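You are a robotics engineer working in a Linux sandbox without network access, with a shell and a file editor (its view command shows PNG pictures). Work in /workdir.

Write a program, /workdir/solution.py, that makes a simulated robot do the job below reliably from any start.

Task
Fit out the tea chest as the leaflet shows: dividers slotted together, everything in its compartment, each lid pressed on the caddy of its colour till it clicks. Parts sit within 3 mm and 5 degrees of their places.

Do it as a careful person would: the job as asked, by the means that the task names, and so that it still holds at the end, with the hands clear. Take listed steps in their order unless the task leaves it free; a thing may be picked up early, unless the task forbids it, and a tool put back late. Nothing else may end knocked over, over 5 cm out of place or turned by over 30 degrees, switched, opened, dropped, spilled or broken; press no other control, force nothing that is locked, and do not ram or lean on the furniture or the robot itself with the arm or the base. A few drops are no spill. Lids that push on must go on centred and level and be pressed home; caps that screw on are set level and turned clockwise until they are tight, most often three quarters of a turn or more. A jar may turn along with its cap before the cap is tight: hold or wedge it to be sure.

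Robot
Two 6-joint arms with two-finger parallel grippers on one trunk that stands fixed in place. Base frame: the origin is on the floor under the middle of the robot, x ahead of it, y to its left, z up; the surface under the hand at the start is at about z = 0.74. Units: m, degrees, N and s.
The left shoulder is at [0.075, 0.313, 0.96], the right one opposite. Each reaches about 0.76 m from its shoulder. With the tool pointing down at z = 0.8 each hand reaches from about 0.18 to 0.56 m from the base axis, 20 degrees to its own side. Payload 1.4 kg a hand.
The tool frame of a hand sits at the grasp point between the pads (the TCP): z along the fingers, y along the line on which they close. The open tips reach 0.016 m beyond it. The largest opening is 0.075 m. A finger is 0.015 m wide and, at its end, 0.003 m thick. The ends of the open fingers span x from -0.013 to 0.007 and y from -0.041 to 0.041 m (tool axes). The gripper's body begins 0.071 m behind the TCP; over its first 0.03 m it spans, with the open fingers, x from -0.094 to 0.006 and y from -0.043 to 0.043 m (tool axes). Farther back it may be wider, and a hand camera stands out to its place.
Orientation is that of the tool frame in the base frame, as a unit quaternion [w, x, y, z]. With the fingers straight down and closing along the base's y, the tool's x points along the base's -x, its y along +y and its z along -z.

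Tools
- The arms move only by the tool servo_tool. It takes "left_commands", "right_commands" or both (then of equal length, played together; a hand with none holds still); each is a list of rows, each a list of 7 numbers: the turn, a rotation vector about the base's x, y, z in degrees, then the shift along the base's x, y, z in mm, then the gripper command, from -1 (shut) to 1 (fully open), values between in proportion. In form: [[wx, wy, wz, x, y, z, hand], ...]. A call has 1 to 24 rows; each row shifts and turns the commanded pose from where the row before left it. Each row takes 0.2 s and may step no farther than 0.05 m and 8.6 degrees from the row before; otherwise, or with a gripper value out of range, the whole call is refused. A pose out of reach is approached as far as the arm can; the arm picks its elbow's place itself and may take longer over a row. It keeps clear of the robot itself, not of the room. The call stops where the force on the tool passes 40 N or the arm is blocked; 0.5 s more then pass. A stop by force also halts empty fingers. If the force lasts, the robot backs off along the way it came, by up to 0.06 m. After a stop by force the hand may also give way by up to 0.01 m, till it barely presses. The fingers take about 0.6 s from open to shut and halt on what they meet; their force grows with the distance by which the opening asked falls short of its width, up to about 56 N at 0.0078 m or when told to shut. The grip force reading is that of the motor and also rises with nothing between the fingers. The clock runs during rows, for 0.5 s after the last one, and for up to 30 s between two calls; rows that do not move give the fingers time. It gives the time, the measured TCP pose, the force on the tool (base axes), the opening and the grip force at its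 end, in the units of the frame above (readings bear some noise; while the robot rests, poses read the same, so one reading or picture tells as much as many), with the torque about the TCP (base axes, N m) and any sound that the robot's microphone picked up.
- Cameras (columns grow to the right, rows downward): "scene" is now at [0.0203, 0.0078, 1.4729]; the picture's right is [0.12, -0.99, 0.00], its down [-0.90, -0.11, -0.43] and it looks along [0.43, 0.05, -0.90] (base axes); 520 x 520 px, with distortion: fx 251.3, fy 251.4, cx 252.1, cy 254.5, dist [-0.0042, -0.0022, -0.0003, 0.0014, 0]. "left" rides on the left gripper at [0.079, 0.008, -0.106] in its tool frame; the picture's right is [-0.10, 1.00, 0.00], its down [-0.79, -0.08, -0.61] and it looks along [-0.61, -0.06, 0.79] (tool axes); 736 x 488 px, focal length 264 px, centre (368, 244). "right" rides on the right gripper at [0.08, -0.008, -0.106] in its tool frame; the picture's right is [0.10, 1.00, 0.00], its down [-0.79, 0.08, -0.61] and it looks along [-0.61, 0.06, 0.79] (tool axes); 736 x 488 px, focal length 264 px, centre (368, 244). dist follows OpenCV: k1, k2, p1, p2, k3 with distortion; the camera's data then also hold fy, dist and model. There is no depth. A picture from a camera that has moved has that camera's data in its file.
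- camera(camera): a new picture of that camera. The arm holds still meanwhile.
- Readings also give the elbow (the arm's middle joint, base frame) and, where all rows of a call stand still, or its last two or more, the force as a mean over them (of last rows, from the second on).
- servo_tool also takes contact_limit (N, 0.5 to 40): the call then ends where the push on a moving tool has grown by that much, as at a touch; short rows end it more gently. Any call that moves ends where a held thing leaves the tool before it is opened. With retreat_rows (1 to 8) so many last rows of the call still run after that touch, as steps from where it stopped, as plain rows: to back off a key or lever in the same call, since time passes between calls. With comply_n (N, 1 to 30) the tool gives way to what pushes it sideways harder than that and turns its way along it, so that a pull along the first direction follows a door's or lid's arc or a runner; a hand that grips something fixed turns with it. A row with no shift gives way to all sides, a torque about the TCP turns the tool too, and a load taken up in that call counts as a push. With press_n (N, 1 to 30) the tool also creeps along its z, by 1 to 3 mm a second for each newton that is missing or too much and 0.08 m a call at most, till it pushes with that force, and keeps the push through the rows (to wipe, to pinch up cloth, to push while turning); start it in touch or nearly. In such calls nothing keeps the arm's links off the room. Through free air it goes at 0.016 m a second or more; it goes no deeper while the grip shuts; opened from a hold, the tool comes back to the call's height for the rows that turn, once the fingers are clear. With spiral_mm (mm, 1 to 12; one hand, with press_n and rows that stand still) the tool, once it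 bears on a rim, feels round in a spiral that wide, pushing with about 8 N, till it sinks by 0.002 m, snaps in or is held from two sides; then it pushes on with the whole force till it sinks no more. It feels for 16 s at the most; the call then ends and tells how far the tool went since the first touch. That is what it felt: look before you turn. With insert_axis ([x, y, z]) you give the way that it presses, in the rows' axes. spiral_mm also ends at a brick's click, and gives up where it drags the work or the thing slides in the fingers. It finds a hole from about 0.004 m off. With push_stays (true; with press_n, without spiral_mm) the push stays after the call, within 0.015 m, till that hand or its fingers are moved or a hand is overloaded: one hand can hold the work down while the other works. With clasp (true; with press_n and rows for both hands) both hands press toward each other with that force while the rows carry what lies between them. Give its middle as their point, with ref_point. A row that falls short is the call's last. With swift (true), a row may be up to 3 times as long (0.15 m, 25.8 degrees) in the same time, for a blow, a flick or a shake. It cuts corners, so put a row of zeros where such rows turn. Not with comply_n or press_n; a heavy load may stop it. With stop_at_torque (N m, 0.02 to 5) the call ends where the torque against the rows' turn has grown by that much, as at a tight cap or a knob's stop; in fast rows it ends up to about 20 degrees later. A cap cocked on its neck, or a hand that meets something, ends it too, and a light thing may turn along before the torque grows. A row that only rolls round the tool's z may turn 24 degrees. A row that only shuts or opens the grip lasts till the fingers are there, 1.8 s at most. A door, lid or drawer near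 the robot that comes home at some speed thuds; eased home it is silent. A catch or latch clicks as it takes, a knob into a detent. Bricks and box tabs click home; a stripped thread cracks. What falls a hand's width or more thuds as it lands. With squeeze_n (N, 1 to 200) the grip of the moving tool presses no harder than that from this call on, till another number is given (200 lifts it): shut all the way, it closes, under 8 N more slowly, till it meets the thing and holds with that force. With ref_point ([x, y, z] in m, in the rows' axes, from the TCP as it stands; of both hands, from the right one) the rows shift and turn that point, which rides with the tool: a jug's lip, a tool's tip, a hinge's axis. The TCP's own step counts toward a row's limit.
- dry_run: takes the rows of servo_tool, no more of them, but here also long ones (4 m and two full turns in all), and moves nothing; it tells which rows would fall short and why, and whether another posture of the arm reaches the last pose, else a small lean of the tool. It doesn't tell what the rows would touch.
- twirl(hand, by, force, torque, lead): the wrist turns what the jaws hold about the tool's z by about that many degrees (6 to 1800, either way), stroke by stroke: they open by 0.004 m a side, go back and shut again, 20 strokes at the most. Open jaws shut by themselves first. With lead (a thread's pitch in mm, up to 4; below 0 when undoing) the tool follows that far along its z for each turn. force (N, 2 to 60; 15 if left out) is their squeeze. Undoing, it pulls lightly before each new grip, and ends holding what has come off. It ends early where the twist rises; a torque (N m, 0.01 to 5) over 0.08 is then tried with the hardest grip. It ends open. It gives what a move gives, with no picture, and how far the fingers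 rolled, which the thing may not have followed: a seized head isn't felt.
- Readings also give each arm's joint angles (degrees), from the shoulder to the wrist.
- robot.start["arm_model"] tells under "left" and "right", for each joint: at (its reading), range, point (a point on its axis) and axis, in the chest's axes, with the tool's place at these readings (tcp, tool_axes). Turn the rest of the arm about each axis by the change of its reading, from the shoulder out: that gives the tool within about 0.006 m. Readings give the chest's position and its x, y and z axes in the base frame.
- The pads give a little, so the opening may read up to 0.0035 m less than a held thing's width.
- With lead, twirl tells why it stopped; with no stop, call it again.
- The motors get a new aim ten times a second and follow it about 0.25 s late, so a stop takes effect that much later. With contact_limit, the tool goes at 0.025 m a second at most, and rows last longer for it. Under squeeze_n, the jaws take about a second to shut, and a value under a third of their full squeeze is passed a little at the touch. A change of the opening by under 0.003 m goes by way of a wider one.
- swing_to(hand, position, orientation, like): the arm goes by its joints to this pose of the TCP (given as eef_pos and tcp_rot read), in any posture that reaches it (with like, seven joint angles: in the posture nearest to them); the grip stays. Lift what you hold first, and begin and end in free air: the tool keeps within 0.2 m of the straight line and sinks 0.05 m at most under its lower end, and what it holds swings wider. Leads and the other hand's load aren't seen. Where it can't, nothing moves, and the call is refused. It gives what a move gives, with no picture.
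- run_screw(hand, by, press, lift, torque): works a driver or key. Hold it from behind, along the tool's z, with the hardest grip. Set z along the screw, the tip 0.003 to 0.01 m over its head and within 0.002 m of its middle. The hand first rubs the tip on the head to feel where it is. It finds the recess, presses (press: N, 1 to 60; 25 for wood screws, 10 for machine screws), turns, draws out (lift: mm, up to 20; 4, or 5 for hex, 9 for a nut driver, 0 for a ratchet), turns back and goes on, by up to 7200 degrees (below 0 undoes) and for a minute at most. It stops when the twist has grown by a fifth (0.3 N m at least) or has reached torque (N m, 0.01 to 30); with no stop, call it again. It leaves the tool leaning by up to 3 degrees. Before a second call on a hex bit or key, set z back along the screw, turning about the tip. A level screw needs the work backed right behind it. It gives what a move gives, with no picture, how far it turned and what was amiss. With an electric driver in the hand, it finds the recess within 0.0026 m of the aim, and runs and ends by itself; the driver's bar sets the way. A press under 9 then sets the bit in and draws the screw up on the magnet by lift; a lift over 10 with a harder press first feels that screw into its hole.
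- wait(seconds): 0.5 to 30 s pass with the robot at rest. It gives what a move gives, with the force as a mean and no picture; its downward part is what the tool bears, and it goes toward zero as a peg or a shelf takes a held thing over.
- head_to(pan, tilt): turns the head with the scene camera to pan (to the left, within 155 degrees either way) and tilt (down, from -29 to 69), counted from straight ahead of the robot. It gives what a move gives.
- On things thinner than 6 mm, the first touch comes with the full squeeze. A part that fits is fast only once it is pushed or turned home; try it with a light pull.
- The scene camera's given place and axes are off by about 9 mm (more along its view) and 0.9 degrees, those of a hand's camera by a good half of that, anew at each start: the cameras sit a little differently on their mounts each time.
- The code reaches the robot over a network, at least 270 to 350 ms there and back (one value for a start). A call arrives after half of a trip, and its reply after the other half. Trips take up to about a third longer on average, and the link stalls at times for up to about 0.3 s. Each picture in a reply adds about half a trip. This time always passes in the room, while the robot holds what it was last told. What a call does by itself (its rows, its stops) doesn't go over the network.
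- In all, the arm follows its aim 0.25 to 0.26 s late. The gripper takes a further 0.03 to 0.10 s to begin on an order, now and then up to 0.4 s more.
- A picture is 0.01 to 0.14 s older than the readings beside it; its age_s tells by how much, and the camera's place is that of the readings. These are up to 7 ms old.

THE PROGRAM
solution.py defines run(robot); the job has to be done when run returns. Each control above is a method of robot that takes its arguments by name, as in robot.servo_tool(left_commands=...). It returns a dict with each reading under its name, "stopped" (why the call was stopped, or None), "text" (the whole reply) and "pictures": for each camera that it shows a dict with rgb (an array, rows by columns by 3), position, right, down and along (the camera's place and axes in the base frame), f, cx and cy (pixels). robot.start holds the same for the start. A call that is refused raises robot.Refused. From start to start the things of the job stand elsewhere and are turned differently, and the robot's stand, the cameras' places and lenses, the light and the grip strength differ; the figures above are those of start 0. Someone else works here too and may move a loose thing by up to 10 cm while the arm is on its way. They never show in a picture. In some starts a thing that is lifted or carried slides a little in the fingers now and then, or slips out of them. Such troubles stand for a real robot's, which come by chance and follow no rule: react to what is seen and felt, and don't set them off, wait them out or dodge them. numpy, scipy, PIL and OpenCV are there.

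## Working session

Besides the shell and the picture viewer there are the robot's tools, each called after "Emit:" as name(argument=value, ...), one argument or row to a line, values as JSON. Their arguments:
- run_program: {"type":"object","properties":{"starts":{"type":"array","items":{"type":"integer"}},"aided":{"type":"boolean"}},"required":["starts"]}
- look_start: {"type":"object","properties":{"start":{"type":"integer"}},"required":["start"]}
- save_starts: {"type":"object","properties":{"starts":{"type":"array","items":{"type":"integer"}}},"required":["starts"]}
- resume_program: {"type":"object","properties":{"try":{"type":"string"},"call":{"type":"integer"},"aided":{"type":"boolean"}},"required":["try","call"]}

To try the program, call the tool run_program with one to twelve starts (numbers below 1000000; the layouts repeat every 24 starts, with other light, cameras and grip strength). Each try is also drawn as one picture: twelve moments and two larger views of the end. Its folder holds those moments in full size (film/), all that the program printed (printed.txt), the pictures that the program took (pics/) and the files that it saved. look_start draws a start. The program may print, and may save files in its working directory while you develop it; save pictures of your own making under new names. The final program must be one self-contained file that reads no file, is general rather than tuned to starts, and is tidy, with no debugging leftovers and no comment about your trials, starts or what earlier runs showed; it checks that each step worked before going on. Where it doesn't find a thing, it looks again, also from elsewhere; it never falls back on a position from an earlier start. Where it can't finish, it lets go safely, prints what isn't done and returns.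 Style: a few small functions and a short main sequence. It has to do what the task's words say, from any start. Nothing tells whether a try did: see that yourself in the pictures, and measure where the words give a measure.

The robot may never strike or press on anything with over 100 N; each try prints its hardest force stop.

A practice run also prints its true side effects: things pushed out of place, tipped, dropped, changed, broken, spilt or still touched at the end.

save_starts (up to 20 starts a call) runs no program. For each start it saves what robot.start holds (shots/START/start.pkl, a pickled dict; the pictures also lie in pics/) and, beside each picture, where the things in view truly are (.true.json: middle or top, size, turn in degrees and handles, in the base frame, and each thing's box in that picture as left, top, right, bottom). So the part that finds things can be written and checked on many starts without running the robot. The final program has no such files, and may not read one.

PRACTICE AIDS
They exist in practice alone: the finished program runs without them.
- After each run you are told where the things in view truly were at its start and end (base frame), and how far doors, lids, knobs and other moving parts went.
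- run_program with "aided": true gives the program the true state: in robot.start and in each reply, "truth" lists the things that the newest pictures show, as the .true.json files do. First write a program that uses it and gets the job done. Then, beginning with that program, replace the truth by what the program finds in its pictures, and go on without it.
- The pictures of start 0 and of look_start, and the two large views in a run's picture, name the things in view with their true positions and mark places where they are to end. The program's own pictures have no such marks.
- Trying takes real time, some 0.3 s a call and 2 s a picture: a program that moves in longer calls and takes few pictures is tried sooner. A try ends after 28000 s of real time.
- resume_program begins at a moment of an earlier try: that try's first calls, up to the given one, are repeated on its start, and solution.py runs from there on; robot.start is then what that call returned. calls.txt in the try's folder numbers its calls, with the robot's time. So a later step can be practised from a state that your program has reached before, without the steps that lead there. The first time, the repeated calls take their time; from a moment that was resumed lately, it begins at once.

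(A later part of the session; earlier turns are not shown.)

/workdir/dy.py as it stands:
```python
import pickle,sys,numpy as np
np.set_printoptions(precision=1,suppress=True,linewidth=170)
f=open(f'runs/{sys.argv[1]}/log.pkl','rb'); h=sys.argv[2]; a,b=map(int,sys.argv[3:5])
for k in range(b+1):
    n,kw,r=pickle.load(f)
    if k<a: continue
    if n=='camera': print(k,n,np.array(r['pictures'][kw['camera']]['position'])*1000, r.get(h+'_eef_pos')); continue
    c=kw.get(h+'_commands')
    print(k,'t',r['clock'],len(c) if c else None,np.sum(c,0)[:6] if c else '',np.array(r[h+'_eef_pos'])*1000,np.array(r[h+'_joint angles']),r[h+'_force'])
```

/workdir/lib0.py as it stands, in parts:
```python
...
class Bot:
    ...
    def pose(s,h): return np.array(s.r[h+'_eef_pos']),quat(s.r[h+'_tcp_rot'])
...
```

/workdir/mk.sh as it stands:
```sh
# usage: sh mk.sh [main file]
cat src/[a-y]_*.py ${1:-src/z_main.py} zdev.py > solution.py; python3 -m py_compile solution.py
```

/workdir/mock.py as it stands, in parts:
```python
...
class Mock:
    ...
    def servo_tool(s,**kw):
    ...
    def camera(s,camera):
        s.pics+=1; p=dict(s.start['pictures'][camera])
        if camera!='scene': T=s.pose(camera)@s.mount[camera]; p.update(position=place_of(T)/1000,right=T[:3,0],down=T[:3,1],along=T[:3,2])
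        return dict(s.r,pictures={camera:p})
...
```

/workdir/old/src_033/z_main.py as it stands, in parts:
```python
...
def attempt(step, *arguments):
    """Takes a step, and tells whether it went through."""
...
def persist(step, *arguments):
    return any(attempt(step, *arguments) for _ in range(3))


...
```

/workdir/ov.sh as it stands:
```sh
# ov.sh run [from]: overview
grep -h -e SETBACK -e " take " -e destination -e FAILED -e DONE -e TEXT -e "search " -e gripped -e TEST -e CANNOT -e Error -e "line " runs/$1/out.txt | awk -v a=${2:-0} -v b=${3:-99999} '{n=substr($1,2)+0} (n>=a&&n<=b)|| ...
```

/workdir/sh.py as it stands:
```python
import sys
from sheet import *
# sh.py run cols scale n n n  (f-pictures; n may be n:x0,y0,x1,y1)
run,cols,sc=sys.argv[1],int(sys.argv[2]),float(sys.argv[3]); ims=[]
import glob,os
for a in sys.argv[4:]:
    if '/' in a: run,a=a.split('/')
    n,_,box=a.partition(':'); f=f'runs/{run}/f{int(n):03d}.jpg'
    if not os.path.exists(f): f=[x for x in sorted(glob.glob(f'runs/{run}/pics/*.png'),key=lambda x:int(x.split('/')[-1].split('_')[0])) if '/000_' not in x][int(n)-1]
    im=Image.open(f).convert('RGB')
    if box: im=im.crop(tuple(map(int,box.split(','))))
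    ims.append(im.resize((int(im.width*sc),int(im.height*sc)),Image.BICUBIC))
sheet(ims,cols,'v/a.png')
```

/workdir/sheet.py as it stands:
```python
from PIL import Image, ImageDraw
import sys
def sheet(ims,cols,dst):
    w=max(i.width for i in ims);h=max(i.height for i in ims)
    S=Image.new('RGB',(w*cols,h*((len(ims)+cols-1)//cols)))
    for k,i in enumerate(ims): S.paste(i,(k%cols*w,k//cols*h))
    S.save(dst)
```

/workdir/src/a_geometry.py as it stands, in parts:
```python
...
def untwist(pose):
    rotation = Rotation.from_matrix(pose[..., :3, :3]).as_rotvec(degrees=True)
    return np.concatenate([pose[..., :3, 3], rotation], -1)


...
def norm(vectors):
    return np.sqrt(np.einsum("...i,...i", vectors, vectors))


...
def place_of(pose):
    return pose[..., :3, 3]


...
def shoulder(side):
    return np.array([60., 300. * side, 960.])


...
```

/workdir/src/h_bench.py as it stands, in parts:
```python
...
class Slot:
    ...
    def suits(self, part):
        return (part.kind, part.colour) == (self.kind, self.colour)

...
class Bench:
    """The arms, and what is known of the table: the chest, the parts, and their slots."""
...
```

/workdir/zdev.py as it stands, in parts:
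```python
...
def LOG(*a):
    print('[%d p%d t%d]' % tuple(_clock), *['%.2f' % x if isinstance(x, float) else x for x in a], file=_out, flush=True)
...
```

```bash
cd /workdir; for s in 191 164 168; do echo == $s; sed -E "s/  +/ /g; s/\[ /[/g" runs/035_start$s/out.txt | cut -c1-190; done
```

```text
== 191
[1 p0 t3] move right 13 miss [0.13 -0.98 0.76 -0.43 -0.04 -0.06] F [1.2, 0.0, 1.7]
[1 p0 t3] [682.53 -361.69 977.77] [763.26 -373.04 974.11]
[2 p0 t7] move right 15 miss [0.98 2.51 0. 0.29 -0.03 0.41] F [-8.1, 1.6, -1.6]
[3 p0 t11] RES servo [-1.76 -4.66 -4.71 -0.26 0.59 -0.45] [-0.3 -0.3 1.1 -0.2 0.2 -0.3] [-15.4, 3.1, -2.6] 
[4 p0 t12] RES still 2 [-1.56 -4.16 -3.01 -0.26 0.5 -0.45] [-0.3 -0.3 0.9 -0.2 0.3 -0.3] [0.3, -0.4, 0.5] 
[5 p0 t13] RES still 2 [-1.56 -4.26 -3.11 -0.26 0.5 -0.45] [-0.3 -0.3 0.9 -0.2 0.3 -0.3] [0.5, 0.3, 0.7] 
[6 p0 t15] RES still 6 [-1.56 -4.26 -3.11 -0.26 0.5 -0.45] [-0.3 -0.2 0.9 -0.2 0.3 -0.3] [0.2, 0.5, 0.2] 
[7 p0 t19] RES still 12 [-1.56 -4.36 -3.11 -0.26 0.5 -0.45] [-0.3 -0.2 0.9 -0.2 0.3 -0.3] [0.0, -0.6, 0.2] 
[8 p0 t20] RES still 2 [-1.56 -4.36 -3.21 -0.26 0.5 -0.45] [-0.3 -0.2 0.9 -0.2 0.3 -0.3] [-0.4, -0.3, 0.4] 
[9 p0 t21] RES wait [-1.56 -4.36 -3.21 -0.26 0.5 -0.45] [-0.3 -0.2 0.9 -0.2 0.3 -0.3] [0.4, 0.6, 0.9] 
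[10 p0 t23] RES wait [-1.56 -4.46 -3.21 -0.26 0.5 -0.45] [-0.3 -0.2 0.9 -0.2 0.3 -0.3] [0.7, 0.5, 0.0] 
[11 p0 t24] RES wait [-1.56 -4.46 -3.21 -0.26 0.5 -0.45] [-0.3 -0.2 0.9 -0.2 0.3 -0.3] [-0.9, 0.3, 0.6] 
[12 p0 t27] RES wait [-1.56 -4.46 -3.31 -0.26 0.5 -0.45] [-0.3 -0.2 0.9 -0.2 0.3 -0.3] [-0.6, -0.1, 0.3] 
[13 p0 t28] RES still 1 [-1.56 -4.56 -3.31 -0.26 0.5 -0.45] [-0.3 -0.2 0.9 -0.2 0.3 -0.3] [0.6, -0.3, 0.1] 
[14 p0 t30] RES still 2 [-1.56 -4.56 -3.31 -0.26 0.5 -0.45] [-0.3 -0.2 0.9 -0.2 0.3 -0.3] [-0.1, -0.3, 0.1] 
[15 p0 t32] RES still 6 [-1.56 -4.56 -3.31 -0.26 0.5 -0.45] [-0.3 -0.2 0.9 -0.2 0.3 -0.3] [0.5, 0.8, 0.7] 
[16 p0 t33] RES swing near [0.67 -1.11 -4.47 -0.17 -0.41 -0.29] [0. 0.1 1.2 -1.7 0.3 0. ] [2.2, -1.0, -0.2] 
[17 p0 t35] RES swing far [-2.56 -0.36 -9.61 0.22 1.6 0.01] [-0.1 0.8 -0.6 1.5 -0.1 -0.1] [-5.3, 0.5, -0.4] 
[18 p0 t36] RES wait [-1.16 -0.86 -8.91 0.17 1.19 0.11] [-0.1 1. -1. 1.2 -0.1 -0.1] [11.5, -1.2, 0.5] 
[19 p0 t38] RES wait [-1.16 -0.86 -9.01 0.17 1.19 0.11] [-0.1 1. -0.9 1.2 -0.1 -0.1] [10.2, -1.0, 1.5] 
[20 p0 t39] RES swing same [-1.26 -0.86 -9.01 0.17 1.19 0.11] [-0.1 1. -0.9 1.2 -0.1 -0.1] [9.8, -1.4, 0.8] 
[21 p0 t40] RES swing [0, 0.5, 0, 0, 0, 0] [-0.06 -1.35 -1.22 -0.08 0.27 -0.01] [-0.1 0.5 -0.9 0.6 -0.1 -0.1] [11.6, -3.0, 0.8] 
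[22 p0 t41] RES swing [0, 1, 0, 0, 0, 0] [-0.4 -0.54 0.37 -0.05 -0.22 0.05] [-0.1 -0.7 1.4 -1. -0.1 -0.1] [1.7, 0.3, 0.1] 
[23 p0 t42] RES swing [0, 2, -2, 0, 0, 0] [-0.63 -0.66 3.27 0.02 0.1 -0. ] [-0.1 0.7 -2.2 1.7 -0.1 -0.1] [-0.8, -0.1, 0.0] 
[24 p0 t43] RES swing [1, 3, -4, 0, 0, 0] [-1.23 -1.01 3.27 -0.1 -0.3 -0.09] [-0.1 -1.6 2.6 -1.3 0.1 0. ] [2.2, -1.3, 0.8] 
[25 p0 t44] RES swing [0, 0, 0, 0, 0, 0] [0.14 2.64 -6.31 0.04 0.52 0.15] [0.2 0.4 0.4 -0.2 0. 0. ] [-6.4, 0.4, -2.5] 
[26 p0 t46] RES still 1 [0.24 2.64 -6.11 0.04 0.52 0.15] [0.2 0.3 0.4 -0.2 0. 0. ] [-0.1, -0.4, -0.7] 
[27 p0 t47] RES still 2 [0.24 2.54 -6.01 0.04 0.52 0.15] [0.2 0.3 0.3 -0.2 0. 0. ] [-1.3, 0.0, -1.2] 
[28 p0 t49] RES still 6 [0.24 2.44 -5.81 0.04 0.52 0.15] [0.2 0.3 0.3 -0.2 0. 0. ] [-1.3, 0.0, -0.3] 
[29 p0 t52] RES still 12 [0.24 2.64 -5.61 0.04 0.36 0.15] [0.2 0.3 0.3 -0.2 0. 0. ] [-1.3, 0.4, -0.7] 
[30 p0 t54] RES swing near [0.07 0.29 -1.77 -0.04 0.01 -0.08] [0.1 0. 0.5 -0.6 0.1 0. ] [-11.4, 2.9, -3.0] 
[31 p0 t55] RES still 1 [-2.83 1.29 -8.07 0.02 0.94 -0.02] [0.1 0. 1.1 -0.2 0.2 0. ] [-7.3, 1.0, -3.1] 
[32 p0 t57] RES still 6 [-2.63 1.39 -7.57 0.08 0.94 -0.12] [0.1 0. 1.1 -0.2 0.2 0. ] [-6.8, 0.4, -2.4] 
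[32 p0 t57] real 54.41 cpu 0.13
== 164
[1 p0 t3] move right 15 miss [0.91 1.52 0.46 -0.3 -0.16 -0.27] F [2.5, 0.8, 0.8]
[1 p0 t3] [682.53 -361.69 977.77] [763.26 -373.04 974.11]
[2 p0 t8] move right 15 miss [-2.06 0.03 -1.4 0.02 0.52 0.4 ] F [-1.9, -0.3, 1.7]
[3 p0 t11] TEXT stopped in row 11 (right hand): the arm was blocked; the commanded pose is now the measured one
[3 p0 t11] SETBACK the right arm fell short: stopped in row 11 (right hand): the arm was blocked; the commanded pose is now the measured one
[3 p0 t11] RES servo [-3.86 -0.46 -45.21 0.75 4.97 -0.02] [-0.1 4.6 -2.5 3. -0.1 0.1] [13.9, -2.6, 1.1] stopped in row 11 (right hand): the arm was blocked; the commanded pose is now the mea
[4 p0 t13] RES still 2 [-2.56 -0.36 -43.51 0.68 4.39 -0.07] [-0.1 4.4 -2.2 2.3 -0.1 0.1] [14.6, -2.1, 0.0] 
[5 p0 t14] RES still 2 [-2.56 -0.26 -43.41 0.68 4.39 -0.07] [-0.1 4.4 -2.2 2.3 -0.1 0.1] [14.1, -2.1, 0.3] 
[6 p0 t16] RES still 6 [-3.36 -0.26 -46.41 0.82 4.81 -0.11] [-0.1 4.4 -1.7 2.3 -0.1 0.1] [13.0, -3.0, 0.0] 
[7 p0 t19] RES still 12 [-3.36 -0.26 -46.11 0.82 4.81 -0.11] [-0.1 4.3 -1.7 2.3 -0.1 0.1] [13.3, -2.4, -0.4] 
[8 p0 t21] RES still 2 [-3.46 -0.26 -46.01 0.82 4.81 -0.11] [-0.1 4.3 -1.6 2.3 -0.1 0.1] [13.6, -1.6, 0.6] 
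[9 p0 t22] RES wait [-3.46 -0.26 -45.91 0.82 4.81 -0.11] [-0.1 4.2 -1.6 2.3 -0.1 0.1] [12.4, -1.7, -0.6] 
[10 p0 t23] RES wait [-3.56 0.04 -45.41 0.82 4.81 -0.11] [-0.1 4.2 -1.6 2.3 -0.1 0.1] [12.0, -2.1, 0.1] 
[11 p0 t25] RES wait [-3.56 0.04 -45.31 0.82 4.81 -0.11] [-0.1 4.2 -1.6 2.2 -0.1 0.1] [12.3, -1.6, -0.8] 
[12 p0 t28] RES wait [-3.66 0.04 -45.01 0.82 4.81 -0.11] [-0.1 4.1 -1.5 2.2 -0.1 0.1] [11.9, -2.3, -1.0] 
[13 p0 t29] RES still 1 [-3.66 0.04 -44.91 0.76 4.81 -0.01] [-0.1 4.1 -1.5 2.2 -0.1 0.1] [11.3, -2.2, -0.6] 
[14 p0 t30] RES still 2 [-3.66 -0.06 -45.11 0.76 4.81 -0.01] [-0.1 4.1 -1.5 2.2 -0.1 0.1] [11.9, -1.2, 0.1] 
[15 p0 t32] RES still 6 [-3.66 -0.06 -44.91 0.76 4.81 -0.01] [-0.1 4.1 -1.4 2.2 -0.1 0.1] [11.3, -1.6, -0.5] 
[16 p0 t34] RES swing near [2.07 1.19 4.93 -0.05 -1.33 0.03] [0.1 -0.5 0.7 -1.7 0. 0.1] [6.9, -0.8, 1.3] 
[17 p0 t35] RES swing far [-1.76 -0.36 -7.61 0.13 1.44 -0.05] [0. 1.2 -1.8 2. 0. 0. ] [1.9, 0.2, 1.3] 
[18 p0 t37] RES wait [-3.36 -0.26 -31.71 0.45 3.77 -0.09] [0. 3.3 -2.2 2.8 0. -0.1] [15.6, -2.5, -0.7] 
[19 p0 t38] RES wait [-1.26 -0.56 -21.81 0.25 2.43 -0.1 ] [0. 2.5 -1.7 1.7 0. -0.1] [12.5, -2.0, 0.2] 
[20 p0 t39] RES swing same [-1.36 -0.56 -21.71 0.25 2.43 -0.1 ] [0. 2.4 -1.7 1.7 0. -0.1] [12.4, -2.1, 0.4] 
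[21 p0 t40] RES swing [0, 0.5, 0, 0, 0, 0] [0.94 -2.85 2.98 -0.08 -0.56 -0.16] [-0.2 0.4 -1. 0.1 -0.1 0. ] [-9.9, 2.2, -0.2] 
[22 p0 t41] RES swing [0, 1, 0, 0, 0, 0] [-0.6 -0.34 -6.03 -0.02 0.7 -0.05] [0. 0.6 -0.3 0.5 0.1 0. ] [7.0, -0.7, 1.1] 
[23 p0 t42] RES swing [0, 2, -2, 0, 0, 0] [-3.13 -0.06 -17.63 0.33 2.69 -0.04] [0. 2.3 -2.6 2.9 0. 0. ] [8.3, -1.2, 0.4] 
[24 p0 t43] RES swing [1, 3, -4, 0, 0, 0] [-2.03 -1.01 -7.33 0.09 1.2 -0.08] [-0.1 0.5 -0.4 1.1 -0.1 0. ] [8.4, -0.2, -0.9] 
[25 p0 t45] RES swing [0, 0, 0, 0, 0, 0] [2.24 2.14 7.89 -0.11 -1.46 0.31] [0.2 -0.6 0.5 -1.3 -0.1 -0.1] [5.5, -0.2, 0.7] 
[26 p0 t46] RES still 1 [-0.36 2.54 8.09 -0.13 -0.89 0.3 ] [0.2 -1.5 1.8 -1.1 -0.1 0. ] [-15.5, 2.8, -1.9] 
[27 p0 t47] RES still 2 [0.14 2.54 11.99 -0.21 -1.3 0.25] [0.2 -1.5 1.2 -1.1 -0.1 0. ] [-15.0, 2.3, -2.8] 
[28 p0 t49] RES still 6 [0.24 2.34 12.09 -0.21 -1.3 0.25] [0.2 -1.5 1.2 -1.1 -0.1 0. ] [-13.9, 2.2, -2.1] 
[29 p0 t52] RES still 12 [0.34 2.14 12.29 -0.21 -1.3 0.25] [0.2 -1.4 1.1 -1.1 -0.1 0. ] [-13.7, 2.1, -2.1] 
[30 p0 t54] RES swing near [-0.53 1.59 6.73 -0.22 -0.92 0.07] [0.2 -1. 0.9 -0.9 0.1 0. ] [-6.3, 0.2, -2.7] 
[31 p0 t55] RES still 1 [-0.73 1.69 12.53 -0.33 -2.01 0.11] [0.2 -1.8 1.5 -1.7 0.1 0. ] [-13.2, 1.5, -2.8] 
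[32 p0 t57] RES still 6 [-2.73 1.99 4.43 -0.13 -0.56 0.13] [0.2 -1.3 1.5 -0.9 0.1 0. ] [-12.5, 2.3, -2.4] 
[32 p0 t57] real 55.27 cpu 0.13
== 168
[1 p0 t3] move right 15 miss [-1.86 0.81 0.78 -0.21 0.2 0.06] F [1.1, 0.0, 2.0]
[1 p0 t3] [682.53 -361.69 977.77] [763.26 -373.04 974.11]
[2 p0 t7] move right 15 miss [3.11 -0.29 1.72 0.27 -0.38 -0. ] F [-3.3, -0.1, -0.6]
[3 p0 t10] RES servo [-0.46 1.14 14.19 -0.48 -1.73 0.07] [0.1 -2.9 3.9 -2.8 0.1 -0.2] [-18.8, 2.7, -3.6] 
[4 p0 t12] RES still 2 [-1.76 1.14 6.29 -0.33 -0.64 0.18] [0.1 -2.4 3.9 -2.1 0.1 -0.2] [-18.5, 1.8, -3.5] 
[5 p0 t13] RES still 2 [-0.96 0.94 9.69 -0.41 -1.06 0.12] [0.1 -2.4 3.4 -2.1 0.1 -0.2] [-16.3, 2.3, -2.9] 
[6 p0 t15] RES still 6 [-0.86 0.94 9.79 -0.41 -1.16 0.12] [0.1 -2.4 3.3 -2.1 0.1 -0.2] [-15.7, 1.4, -2.2] 
[7 p0 t18] RES still 12 [-0.76 0.94 9.79 -0.41 -1.16 0.12] [0.1 -2.3 3.2 -2.1 0.1 -0.2] [-14.7, 1.8, -2.7] 
[8 p0 t19] RES still 2 [-0.66 0.94 9.89 -0.41 -1.16 0.12] [0.1 -2.3 3.2 -2.1 0.1 -0.2] [-15.4, 2.0, -3.8] 
[9 p0 t21] RES wait [-0.66 0.94 9.89 -0.41 -1.16 0.12] [0.1 -2.3 3.2 -2.1 0.1 -0.2] [-14.3, 1.8, -2.2] 
[10 p0 t22] RES wait [-0.66 0.94 9.89 -0.41 -1.16 0.12] [0.1 -2.3 3.1 -2.1 0.1 -0.2] [-14.0, 2.1, -2.4] 
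[11 p0 t23] RES wait [-0.56 0.94 9.89 -0.41 -1.16 0.12] [0.1 -2.3 3.1 -2. 0.1 -0.2] [-13.5, 1.0, -1.4] 
[12 p0 t26] RES wait [-0.46 0.94 9.89 -0.41 -1.16 0.12] [0.1 -2.2 3. -2. 0.1 -0.2] [-13.1, 1.6, -2.4] 
[13 p0 t27] RES still 1 [-0.46 0.94 9.89 -0.41 -1.16 0.12] [0.1 -2.2 3. -2. 0.1 -0.2] [-12.9, 1.9, -2.0] 
[14 p0 t28] RES still 2 [-0.46 0.94 9.89 -0.41 -1.16 0.12] [0.1 -2.2 3. -2. 0.2 -0.2] [-12.8, 1.3, -2.0] 
[15 p0 t30] RES still 6 [-0.36 1.14 9.79 -0.41 -1.16 0.12] [0.1 -2.2 2.9 -2. 0.2 -0.2] [-11.9, 1.7, -1.8] 
[16 p0 t32] RES swing near [-0.13 1.49 -7.27 -0.04 0.94 0.07] [0.2 0.7 -0.1 0.3 0.1 -0.1] [14.8, -3.0, 1.0] 
[17 p0 t33] RES swing far [-0.26 0.44 -0.51 -0.1 0.1 0.19] [0. -0.1 0.3 -0.1 0. -0.1] [-15.5, 1.7, -3.0] 
[18 p0 t35] RES wait [1.64 0.04 18.39 -0.46 -2.3 0.08] [0. -1.8 1.1 -1.7 0. -0.1] [-17.0, 1.3, -3.1] 
[19 p0 t36] TEXT stopped (right hand): the force on the tool passed its limit at 40 N (the readings are from after the stop); the commanded pose is now the measured one
[19 p0 t36] RES wait [-8.46 1.64 -29.61 0.47 4.13 0.06] [0. -0.2 4. 0.4 -0.1 -0.2] [11.4, -2.1, -0.1] stopped (right hand): the force on the tool passed its limit at 40 N (the readings are f
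[20 p0 t37] RES swing same [-3.36 0.04 -7.21 0.08 1.03 0.05] [-0.1 -1. 2.9 -0.8 -0.1 -0.1] [-38.6, 5.8, -9.9] 
[21 p0 t38] RES swing [0, 0.5, 0, 0, 0, 0] [-4.16 1.15 -22.42 0.32 2.45 0.27] [0. 0. 3.2 -0.7 -0.1 -0.1] [10.7, -1.1, -1.9] 
[22 p0 t40] TEXT stopped (right hand): the force on the tool passed its limit at 40 N (the readings are from after the stop); the commanded pose is now the measured one
[22 p0 t40] RES swing [0, 1, 0, 0, 0, 0] [-8.6 2.46 -32.63 0.61 4.49 0.39] [0.1 0.6 2.9 1.1 -0.1 -0.1] [-0.5, 0.2, -1.8] stopped (right hand): the force on the tool passed its limit at 40 N 
[23 p0 t41] TEXT stopped (right hand): the force on the tool passed its limit at 40 N (the readings are from after the stop); the commanded pose is now the measured one
[23 p0 t41] RES swing [0, 2, -2, 0, 0, 0] [-15.63 2.64 -52.33 1.04 7.44 0.2 ] [0. 0.5 5.3 1.7 -0.2 -0.2] [-1.7, -0.5, -2.9] stopped (right hand): the force on the tool passed its limit at 40
[24 p0 t42] TEXT stopped (right hand): the force on the tool passed its limit at 40 N (the readings are from after the stop); the commanded pose is now the measured one
[24 p0 t42] RES swing [1, 3, -4, 0, 0, 0] [-18.23 -2.61 -52.43 0.93 7.67 -0.24] [-0.4 -1.2 8.4 0.6 -0.1 -0.1] [-16.6, 1.9, -4.6] stopped (right hand): the force on the tool passed its limit 
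[25 p0 t43] RES swing [0, 0, 0, 0, 0, 0] [-4.56 3.24 -21.31 0.31 2.53 0.21] [0.2 -0.4 3.7 -0.7 0. -0.1] [-31.4, 5.0, -8.3] 
[26 p0 t45] RES still 1 [-7.56 4.44 -44.11 0.65 5.22 0.33] [0.3 1.5 3.1 0.7 -0.1 -0.1] [15.4, -2.1, 0.4] 
[27 p0 t46] RES still 2 [-7.56 4.44 -44.01 0.65 5.22 0.33] [0.3 1.5 3.1 0.7 -0.1 -0.1] [14.5, -1.7, 1.1] 
[28 p0 t48] RES still 6 [-7.66 4.44 -43.91 0.65 5.22 0.33] [0.3 1.4 3.2 0.7 -0.1 -0.1] [14.8, -2.5, -0.5] 
[29 p0 t51] RES still 12 [-7.66 4.44 -43.71 0.65 5.22 0.33] [0.3 1.4 3.2 0.7 -0.1 -0.1] [13.9, -2.4, 0.3] 
[30 p0 t53] RES swing near [0.87 1.49 -10.97 0.19 1.61 0.09] [0.1 1.5 -1.3 1.4 0. 0. ] [3.6, 0.3, -0.1] 
[31 p0 t54] RES still 1 [1.67 1.19 -14.47 0.24 1.87 -0.01] [0.2 2. -1.5 1.4 0.1 0.1] [12.6, -1.7, 1.5] 
[32 p0 t56] RES still 6 [0.17 1.49 -17.57 0.32 2.29 0.04] [0.1 2. -1. 1.4 0.1 0.1] [13.0, -2.1, 1.9] 
[32 p0 t56] real 60.74 cpu 0.13
```

```bash
cd /workdir; cat > m_far_tail.py <<'E'


def run(robot):
    bench = Bench(robot)
    persist(bench.get_to_know)
    lid = max((p for p in bench.parts if p.kind == "lid" and p.pose is not None), key=lambda p: norm((place_of(p.pose) - shoulder(-1))[:2]))
    slot = next(s for s in bench.slots if s.suits(lid))
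    global helpers
    all_helpers = helpers
    helpers = lambda *a: [{p: s for p, s in g.items() if p.kind == "jar"} for g in all_helpers(*a)]
    for _ in range(9):
        LOG('LID', lid.pose is not None and (untwist(lid.pose), norm((place_of(lid.pose) - shoulder(-1))[:2])), [(t['name'], t['centre']) for t in _last[0].get('truth') or [] if 'lid' in t['name']])
        attempt(advance, bench, slot)
        if lid.pose is not None and lid.pose[X, 3] < 600 and not bench.arms[1].load:
            break
    persist(withdraw, bench)
E
cat src/z_main.py m_far_tail.py > m_far.py; sh mk.sh m_far.py
```

```text
(no output)
```

Emit:
run_program(
  starts=[191,215],
  aided=true,
)

```text
start 191: the program ran to its end; ended at 275 s after 118 calls; force stops 0; side effects: none; picture: runs/036_start191/film.png
truly, at the start (base frame, m): long divider middle [0.488, 0.146, 0.767], turned 0.0 degrees; short divider middle [0.408, 0.188, 0.767], turned 0.0 degrees; short divider middle [0.408, 0.238, 0.767], turned 0.0 degrees; short divider middle [0.408, 0.288, 0.767], turned 0.0 degrees; short divider middle [0.408, 0.338, 0.767], turned 0.0 degrees; green tea caddy middle [0.395, -0.522, 0.775], turned 129.0 degrees; yellow tea caddy middle [0.496, -0.487, 0.778], turned 46.0 degrees; red tea caddy middle [0.6, -0.467, 0.778], turned -90.0 degrees; blue tea caddy middle [0.316, -0.487, 0.775], turned 98.0 degrees; purple tea caddy middle [0.586, -0.574, 0.77], turned 152.0 degrees; honey jar middle [0.634, 0.35, 0.777], turned 45.0 degrees; creamer jar middle [0.495, 0.452, 0.769], turned -52.0 degrees; pink sugar carton middle [0.626, 0.239, 0.777], turned -52.0 degrees; creamer jar middle [0.517, 0.355, 0.777], turned 99.0 degrees; honey jar middle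 [0.734, 0.269, 0.769], turned 36.0 degrees; green caddy lid middle [0.759, -0.405, 0.748], turned -5.0 degrees
truly, at the end (base frame, m): long divider middle [0.488, 0.146, 0.767], turned 0.0 degrees; short divider middle [0.408, 0.188, 0.767], turned 0.0 degrees; short divider middle [0.408, 0.238, 0.767], turned 0.0 degrees; short divider middle [0.408, 0.288, 0.767], turned 0.0 degrees; short divider middle [0.408, 0.338, 0.767], turned 0.0 degrees; green tea caddy middle [0.395, -0.522, 0.775], turned 129.0 degrees; yellow tea caddy middle [0.496, -0.487, 0.778], turned 46.0 degrees; red tea caddy middle [0.6, -0.467, 0.778], turned -90.0 degrees; blue tea caddy middle [0.316, -0.487, 0.775], turned 98.0 degrees; purple tea caddy middle [0.586, -0.574, 0.77], turned 152.0 degrees; honey jar middle [0.634, 0.35, 0.777], turned 45.0 degrees; creamer jar middle [0.495, 0.452, 0.769], turned -52.0 degrees; pink sugar carton middle [0.626, 0.239, 0.777], turned -52.0 degrees; creamer jar middle [0.382, -0.003, 0.769], turned 114.0 degrees; honey jar middle [0.734, 0.269, 0.769], turned 36.0 degrees; green caddy lid middle [0.381, -0.066, 0.748], turned 46.0 degrees

start 215: the program ran to its end; ended at 254 s after 118 calls; force stops 0; side effects: none; picture: runs/036_start215/film.png
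truly, at the start (base frame, m): long divider middle [0.488, 0.146, 0.767], turned 0.0 degrees; short divider middle [0.408, 0.188, 0.767], turned 0.0 degrees; short divider middle [0.408, 0.238, 0.767], turned 0.0 degrees; short divider middle [0.408, 0.288, 0.767], turned 0.0 degrees; short divider middle [0.408, 0.338, 0.767], turned 0.0 degrees; green tea caddy middle [0.395, -0.522, 0.775], turned 129.0 degrees; yellow tea caddy middle [0.496, -0.487, 0.778], turned 46.0 degrees; red tea caddy middle [0.6, -0.467, 0.778], turned -90.0 degrees; blue tea caddy middle [0.316, -0.487, 0.775], turned 98.0 degrees; purple tea caddy middle [0.586, -0.574, 0.77], turned 152.0 degrees; honey jar middle [0.634, 0.35, 0.777], turned 45.0 degrees; creamer jar middle [0.495, 0.452, 0.769], turned -52.0 degrees; pink sugar carton middle [0.626, 0.239, 0.777], turned -52.0 degrees; creamer jar middle [0.517, 0.355, 0.777], turned 99.0 degrees; honey jar middle [0.734, 0.269, 0.769], turned 36.0 degrees; green caddy lid middle [0.759, -0.405, 0.748], turned -5.0 degrees
truly, at the end (base frame, m): long divider middle [0.488, 0.146, 0.767], turned 0.0 degrees; short divider middle [0.408, 0.188, 0.767], turned 0.0 degrees; short divider middle [0.408, 0.238, 0.767], turned 0.0 degrees; short divider middle [0.408, 0.288, 0.767], turned 0.0 degrees; short divider middle [0.408, 0.338, 0.767], turned 0.0 degrees; green tea caddy middle [0.395, -0.521, 0.775], turned 129.0 degrees; yellow tea caddy middle [0.496, -0.487, 0.778], turned 46.0 degrees; red tea caddy middle [0.6, -0.467, 0.778], turned -90.0 degrees; blue tea caddy middle [0.316, -0.487, 0.775], turned 98.0 degrees; purple tea caddy middle [0.586, -0.574, 0.77], turned 152.0 degrees; honey jar middle [0.634, 0.35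, 0.777], turned 45.0 degrees; creamer jar middle [0.495, 0.452, 0.769], turned -52.0 degrees; pink sugar carton middle [0.626, 0.239, 0.777], turned -52.0 degrees; creamer jar middle [0.379, -0.001, 0.769], turned 95.0 degrees; honey jar middle [0.734, 0.269, 0.769], turned 36.0 degrees; green caddy lid middle [0.341, 0.064, 0.748], turned 34.0 degrees
```

```bash
cd /workdir; for s in 191 215; do echo == $s; sh ov.sh 036_start$s | cut -c1-150; done
```

```text
== 191
[59] take white jar left 36 tilt 9 10 at [520 361 746 0 0 -1]
[63] gripped white jar 40 [-0 0 -0 0 0 0 ]
[63] destination False [383 3 740 0 0 -50 ] tilt 9 margin 39
[72] take white jar right 26 tilt 71 72 at [385 3 740 0 0 -56]
[76] gripped white jar 39 [-0 -0 -0 -0 0 0 ]
[76] destination True [800 -442 742 0 -0 -13] tilt 71 margin 2
[90] destination False [383 3 740 -0 -0 60 ] tilt 71 margin 13
[99] take green lid right 23 tilt 49 50 at [746 -369 737 -0 0 8]
[112] gripped green lid 47 [-3 0 0 -0 -0 0]
[112] destination False [384 -61 740 0 -0 40 ] tilt 50 margin 28
== 215
[60] take white jar left 31 tilt 10 10 at [520 361 746 0 -0 3]
[66] gripped white jar 40 [-0 0 -1 -0 -0 0]
[66] destination False [383 2 740 -0 0 -50 ] tilt 10 margin 39
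[75] take white jar right 23 tilt 70 70 at [385 2 739 0 -0 -50]
[81] gripped white jar 39 [0 0 -2 -0 0 -0]
[81] destination True [810 -368 745 -0 -0 -3 ] tilt 69 margin 0
[92] destination False [383 2 740 0 -0 60 ] tilt 69 margin 17
[102] take green lid right 25 tilt 49 50 at [741 -422 738 0 0 8]
[111] gripped green lid 47 [-2 0 -1 -0 -0 0]
[111] destination False [342 66 740 -0 0 40 ] tilt 50 margin 44
```

```bash
cd /workdir; cat runs/*/out.txt | grep TEXT | sed -E 's/^\[[^]]*\] //; s/[0-9.]+/N/g' | cut -c1-200 | sort | uniq -c | sort -rn | head -20; grep -l "did not get where" runs/*/printed.txt; awk '{n=substr($1,2)+0} n>=76&&n<=98' runs/036_start191/out.txt | grep -v -e TRUTH -e LID| sed -E "s/  +/ /g; s/\[ /[/g" | cut -c1-130; python3 dy.py 036_start191 right 76 96 | cut -c1-170
```

```text
    331 TEXT heard: snap
     35 TEXT stopped in row N (right hand): the arm was blocked; the commanded pose is now the measured one
     28 TEXT right hand out of reach, approached as far as the arm can: row N (row N: the arm would meet the other arm; short by N m and N degrees)
     24 TEXT stopped in row N (right hand): the held thing left the tool; the commanded pose is now the measured one
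     19 TEXT stopped in row N (right hand): the force on the tool passed its limit at N N (the readings are from after the stop); the commanded pose is now the measured one
     15 TEXT stopped in row N (left hand): the held thing left the tool; the commanded pose is now the measured one
     11 TEXT stops so far: N, the hardest at N N
      6 TEXT stopped (right hand): the force on the tool passed its limit at N N (the readings are from after the stop); the commanded pose is now the measured one
      4 TEXT right hand out of reach, approached as far as the arm can: row N (row N: the arm would meet the robot's body; short by N m and N degrees)
      3 TEXT stops so far: N, the hardest at N N stopped in row N (left hand): the force on the tool passed its limit at N N (the readings are from after the stop); the commanded pose is now the measured one
      3 TEXT heard: snap stopped in row N (right hand): the arm was blocked; the commanded pose is now the measured one
      2 TEXT the right arm fell short: stopped in row N (right hand): the arm was blocked; the commanded pose is now the measured one
      2 TEXT the right arm did not get where it was sent
      2 TEXT heard: thud stopped in row N (right hand): the held thing left the tool; the commanded pose is now the measured one
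      1 TEXT stopped in row N (left hand): the force on the tool passed its limit at N N (the readings are from after the stop); the commanded pose is now the measured one
      1 TEXT stopped in row N (left hand): the arm was blocked; the commanded pose is now the measured one
      1 TEXT something holds the right hand up
      1 TEXT right hand out of reach, approached as far as the arm can: row N (row N: the arm would meet the other arm; short by N m and N degrees) the right forearm leant on something, up to N N
      1 TEXT left hand out of reach, approached as far as the arm can: row N (row N: the arm would meet the other arm; short by N m and N degrees)
      1 TEXT heard: thud, thud, thud
runs/012_start5/printed.txt
runs/012_start8/printed.txt
runs/013_start0/printed.txt
runs/013_start1/printed.txt
runs/014_start50/printed.txt
runs/021_start70/printed.txt
runs/024_start140/printed.txt
runs/034_start191/printed.txt
[76 p30 t189] gripped white jar 39.20 [-0.76 -0.31 -0.99 -0.7 0.37 0.3 ]
[76 p30 t189] destination True [800.57 -442.24 742.08 0. -0. -13.08] tilt 71.75 margin 2.55
[78 p30 t198] move right 34 miss [-3.15 -2.94 -8.41 0.39 1.36 -0.44] F [2.4, 0.3, -0.6]
[79 p30 t199] nudge [-0.4 -2.99 -4.79 0.14 0.47 -0.44]
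[80 p30 t200] nudge [-0.09 0.13 -5.03 0.14 -0.11 0.04]
[81 p30 t201] nudge [-0.49 0.43 -5.22 -0.15 -0.02 0.25]
[82 p30 t202] nudge [-1.02 0.63 -4.13 0.11 0.21 0.15]
[83 p30 t204] nudge [-0.76 0.63 -1.64 0.11 0.21 0.14]
[84 p30 t205] move right 3 miss [3.53 0.04 9.06 -0.36 -0.88 0.17] F [5.0, -0.6, -2.1]
[85 p30 t206] nudge [1.98 -0.27 6.99 -0.25 -0.89 0.01]
[86 p30 t208] nudge [1.35 0. 5.38 -0.19 -0.65 0.06]
[87 p30 t209] nudge [1.31 -0.37 5.37 -0.21 -0.58 -0.07]
[88 p30 t212] move right 9 miss [3.65 -4.77 9.15 -0.57 -1.61 -0.55] F [15.7, -3.3, -4.8]
[90 p30 t216] move right 9 miss [-6.12 6.33 -22.3 0.83 3.28 0.29] F [0.3, -1.3, -1.9]
[90 p30 t216] destination False [383.93 3.07 740. -0. -0. 60. ] tilt 71.75 margin 13.62
[92 p30 t224] move right 26 miss [-1.05 -1.32 6.31 0.93 0.56 0.17] F [-1.1, -0.3, 0.9]
[93 p30 t225] nudge [0.95 -0.45 2.89 0.34 0.29 0.07]
[94 p30 t227] lean right miss [2.56 1.21 3.1 0.09 -0.61 -0.03] F [2.7, 1.0, -1.6] [-0.08, 0.15, 0.0]
[96 p30 t232] move right 10 miss [4.85 3.48 8.13 0.9 -1.39 0.35] F [0.3, 0.0, -1.3]
[96 p30 t232] PLAN [('green lid', 'left', inf), ('green lid', 'right', 21.3)]
[97 p30 t237] move right 18 miss [0.45 -2.26 0.2 -0.26 -0.48 -0.48] F [0.7, 0.4, 0.6]
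76 t 189.4 2 [-0.  0.  0.  0.  0.  0.] [374.3  -2.8 799.1] [ 62.   39.6   0.  123.  -24.5 155.2  43.9] [-1.8, -0.6, 2.1]
77 t 195.2 24 [   5.3    4.8   -5.3  380.2 -302.   110.8] [ 749.5 -309.2  898.5] [  2.2  60.4   0.   53.9   2.7 105.1  10.3] [-17.9, -0.7, 0.1]
78 t 198.3 11 [  -3.    -4.3   -0.    34.7 -141.   -90.3] [ 783.3 -447.5  809.6] [-10.7  84.6   0.   29.8  -3.1  94.3   2.6] [2.4, 0.3, -0.6]
79 t 199.4 1 [-0.3 -1.1  0.5  3.   4.1  4.5] [ 786.6 -445.3  811.2] [-10.5  85.6   0.   28.3  -3.4  94.3   2.6] [-3.9, 0.5, 0.5]
80 t 200.7 1 [-0.1 -0.4  0.3  0.4  2.4  3.2] [ 787.  -442.2  810.9] [-10.3  84.4   0.   31.4  -6.   93.9   2.6] [15.0, -4.1, -4.8]
81 t 201.9 1 [-0.1  0.1 -0.   0.  -0.1  3.5] [ 786.6 -441.9  810.7] [-10.3  84.2   0.   31.8  -6.2  93.9   2.3] [4.3, -1.9, -1.8]
82 t 202.9 1 [ 0.1  0.  -0.3  0.2 -1.   3.6] [ 786.  -441.9  811.8] [-10.3  84.    0.   31.6  -5.4  93.9   2.5] [-13.6, 2.0, 0.5]
83 t 204.0 1 [-0.1 -0.2 -0.2  0.7 -1.   2.8] [ 786.3 -441.7  814.3] [-10.3  83.9   0.   31.3  -5.   93.9   2.5] [1.0, -0.6, -3.1]
84 t 205.8 4 [ -0.3  -0.4  -0.1   1.   -1.  -20.7] [ 790.7 -442.3  805. ] [-10.2  87.4   0.   27.3  -5.7  94.1   2.3] [5.0, -0.6, -2.1]
85 t 206.9 1 [ 0.3  0.7 -0.3 -3.2 -1.8 -6.7] [ 788.7 -444.9  802.9] [-10.5  86.7   0.   29.   -6.7  94.2   2.4] [15.8, -2.9, -3.6]
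86 t 208.2 1 [ 0.2  0.7  0.  -1.7  0.4 -5. ] [ 788.3 -443.3  801.3] [-10.3  86.7   0.   29.3  -6.7  94.2   2.4] [0.0, 0.6, 1.4]
87 t 209.3 1 [ 0.2  0.5 -0.1 -1.3 -0.9 -3.7] [ 788.2 -443.9  801.3] [-10.4  86.6   0.   29.5  -6.8  94.2   2.4] [3.4, -1.4, 0.5]
88 t 212.2 10 [  0.2  -0.2   0.3 -20.   43.1   1.1] [ 769.9 -410.   804.6] [ -7.2  75.4   0.   53.  -20.1  97.6   3.4] [15.7, -3.3, -4.8]
89 t 215.2 10 [ 0.   0.  -0.   0.4 -0.4 84.9] [ 763.5 -403.8  864.8] [-6.8 66.7  0.  53.1 -8.1 97.6  3.7] [0.7, -0.6, -1.8]
90 t 216.5 2 [-0. -0.  0.  0.  0.  0.] [ 763.5 -403.7  864.9] [-6.8 66.7  0.  53.1 -8.1 97.6  3.7] [0.3, -1.3, -1.9]
91 t 222.6 24 [   1.6    0.3   73.6 -387.5  389.8  -24.5] [378.3 -14.2 856. ] [ 33.1  20.9   0.  146.  -55.   65.2  -6.1] [0.7, -0.2, 2.0]
92 t 224.2 3 [  0.3  -0.5  -0.2   3.    1.6 -31. ] [378. -14. 822.] [ 33.3  30.2   0.  146.2 -64.5  65.5  -6.1] [-1.1, -0.3, 0.9]
93 t 225.3 1 [-0.8 -0.4 -0.1  0.7  1.  -6.1] [379.9 -13.2 816.6] [ 33.4  31.7   0.  145.6 -65.2  66.   -6.7] [-1.5, -2.0, 1.6]
94 t 227.6 7 [ -0.3  -0.6  -0.   -0.1   1.1 -27.3] [381.3 -11.6 791.4] [ 33.8  39.1   0.  144.5 -71.7  66.6  -7.2] [2.7, 1.0, -1.6]
95 t 229.6 2 [-0.  0. -0.  0.  0.  0.] [381.6 -11.5 791.4] [ 33.8  39.3   0.  144.5 -72.3  66.7  -7.2] [-0.8, -0.9, 0.4]
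96 t 232.7 11 [ 0.5 -0.8  0.1  4.9  0.2 98. ] [388.2  -8.3 890.3] [ 33.5  15.1   0.  143.2 -48.3  66.   -7.5] [0.3, 0.0, -1.3]
```

```bash
cd /workdir; cat > solution.py <<'E'
def run(robot):
    def show(tag, r):
        print(tag, r['clock'], r['right_eef_pos'], r['right_joint angles'], r['right_force'], r['right_grip_width'], r['stopped'])
    show('start', robot.start); print(robot.start['text'][-200:])
    for k in range(3): show('still', robot.servo_tool(right_commands=[[0, 0, 0, 0, 0, 0, -1]] * 2))
    robot.camera(camera='scene'); robot.camera(camera='right')
    show('up', robot.servo_tool(right_commands=[[0, 0, 0, 0, 0, 10, -1]] * 6))
    for k in range(3): show('still', robot.servo_tool(right_commands=[[0, 0, 0, 0, 0, 0, -1]] * 2))
E
```

```text
(no output)
```

Emit:
resume_program(
  try="034_start191",
  call=447,
  aided=true,
)

```text
start 191: the program ran to its end; ended at 814 s after 9 calls; force stops 0; side effects: chest milk a is still touched; picture: runs/037_start191/film.png
truly, at the start (base frame, m): long divider middle [0.488, 0.146, 0.767], turned 0.0 degrees; short divider middle [0.408, 0.188, 0.767], turned 0.0 degrees; short divider middle [0.408, 0.238, 0.767], turned 0.0 degrees; short divider middle [0.408, 0.288, 0.767], turned 0.0 degrees; short divider middle [0.408, 0.338, 0.767], turned 0.0 degrees; green tea caddy middle [0.395, -0.522, 0.775], turned 129.0 degrees; yellow tea caddy middle [0.496, -0.487, 0.778], turned 46.0 degrees; red tea caddy middle [0.6, -0.467, 0.778], turned -90.0 degrees; blue tea caddy middle [0.316, -0.487, 0.775], turned 98.0 degrees; purple tea caddy middle [0.586, -0.574, 0.77], turned 152.0 degrees; honey jar middle [0.634, 0.35, 0.777], turned 45.0 degrees; creamer jar middle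 [0.495, 0.452, 0.769], turned -52.0 degrees; pink sugar carton middle [0.626, 0.239, 0.777], turned -52.0 degrees; creamer jar middle [0.517, 0.355, 0.777], turned 99.0 degrees; honey jar middle [0.734, 0.269, 0.769], turned 36.0 degrees; green caddy lid middle [0.759, -0.405, 0.748], turned -5.0 degrees
truly, at the end (base frame, m): long divider middle [0.518, -0.067, 0.767], turned -90.0 degrees; short divider middle [0.518, -0.151, 0.767], turned 0.0 degrees; short divider middle [0.519, 0.017, 0.767], turned 0.0 degrees; short divider middle [0.518, -0.039, 0.767], turned 0.0 degrees; short divider middle [0.518, -0.096, 0.767], turned 0.0 degrees; green tea caddy middle [0.547, 0.043, 0.778], turned -136.0 degrees; yellow tea caddy middle [0.546, -0.012, 0.778], turned 119.0 degrees; red tea caddy middle [0.545, -0.067, 0.778], turned -38.0 degrees; blue tea caddy middle [0.546, -0.124, 0.778], turned -101.0 degrees; purple tea caddy middle [0.546, -0.178, 0.778], turned -123.0 degrees; honey jar middle [0.634, 0.35, 0.777], turned 45.0 degrees; creamer jar middle [0.381, 0.058, 0.846], turned -44.0 degrees; pink sugar carton middle [0.626, 0.239, 0.777], turned -52.0 degrees; creamer jar middle [0.38, 0.063, 0.769], turned 48.0 degrees; honey jar middle [0.734, 0.269, 0.769], turned 36.0 degrees; green caddy lid middle [0.739, -0.374, 0.748], turned -4.0 degrees
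start 802.6 [0.3875, 0.0694, 0.8528] [60.0, 34.9, 0.0, 128.0, -54.0, 130.6, 15.3] [-1.4, -2.1, 5.2] 0.0394 None
1768]
right joints allow a turn about the tool's z of: [100.0, -100.0]
chest position: [0.0001, -0.0, 0.96]
chest axes: [[1.0, 0.0, 0.0], [0.0, 1.0, 0.0], [0.0, 0.0, 1.0]]
head pan, tilt: [-6.1, 59.8]
still 803.9 [0.3876, 0.0694, 0.8528] [60.0, 34.9, 0.0, 127.9, -54.0, 130.6, 15.3] [-1.3, -1.5, 5.7] 0.0394 None
still 805.2 [0.3876, 0.0694, 0.8528] [60.0, 34.9, 0.0, 127.9, -54.0, 130.6, 15.3] [-1.5, -2.8, 5.8] 0.0394 None
still 806.5 [0.3876, 0.0695, 0.8528] [60.0, 34.9, 0.0, 127.9, -54.0, 130.6, 15.3] [-1.4, -2.0, 5.1] 0.0394 None
up 809.8 [0.3785, 0.0532, 0.8735] [59.8, 25.8, 0.0, 128.0, -37.4, 129.8, 15.3] [-0.4, -0.5, -6.5] 0.0394 None
still 811.2 [0.3774, 0.0539, 0.8728] [60.0, 25.8, 0.0, 128.0, -37.4, 129.8, 15.3] [0.2, -0.3, -3.1] 0.0394 None
still 812.6 [0.3774, 0.0539, 0.8729] [60.0, 25.8, 0.0, 128.0, -37.4, 129.8, 15.3] [0.2, -0.5, -2.3] 0.0394 None
still 813.9 [0.3774, 0.054, 0.873] [60.0, 25.8, 0.0, 128.0, -37.4, 129.8, 15.3] [0.2, 0.0, -1.8] 0.0394 None
```

```bash
cd /workdir; grep -n camera runs/034_start191/calls.txt | tail -12 | tr '\n' ';'; n=$(grep -c camera runs/034_start191/calls.txt); echo $n; python3 sh.py 034_start191 3 .7 $((n-8)) $((n-7)) $((n-6)) $((n-5)) $((n-4)) $((n-3)) $((n-2)) $((n-1)) $n
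```

```text
362:362 614.2 s camera;371:371 625.6 s camera;375:375 631.0 s camera;378:378 641.4 s camera;380:380 643.5 s camera;390:390 670.6 s camera;393:393 681.2 s camera;395:395 683.4 s camera;407:407 714.8 s camera;409:409 718.0 s camera;422:422 741.8 s camera;425:425 751.3 s camera;151
```

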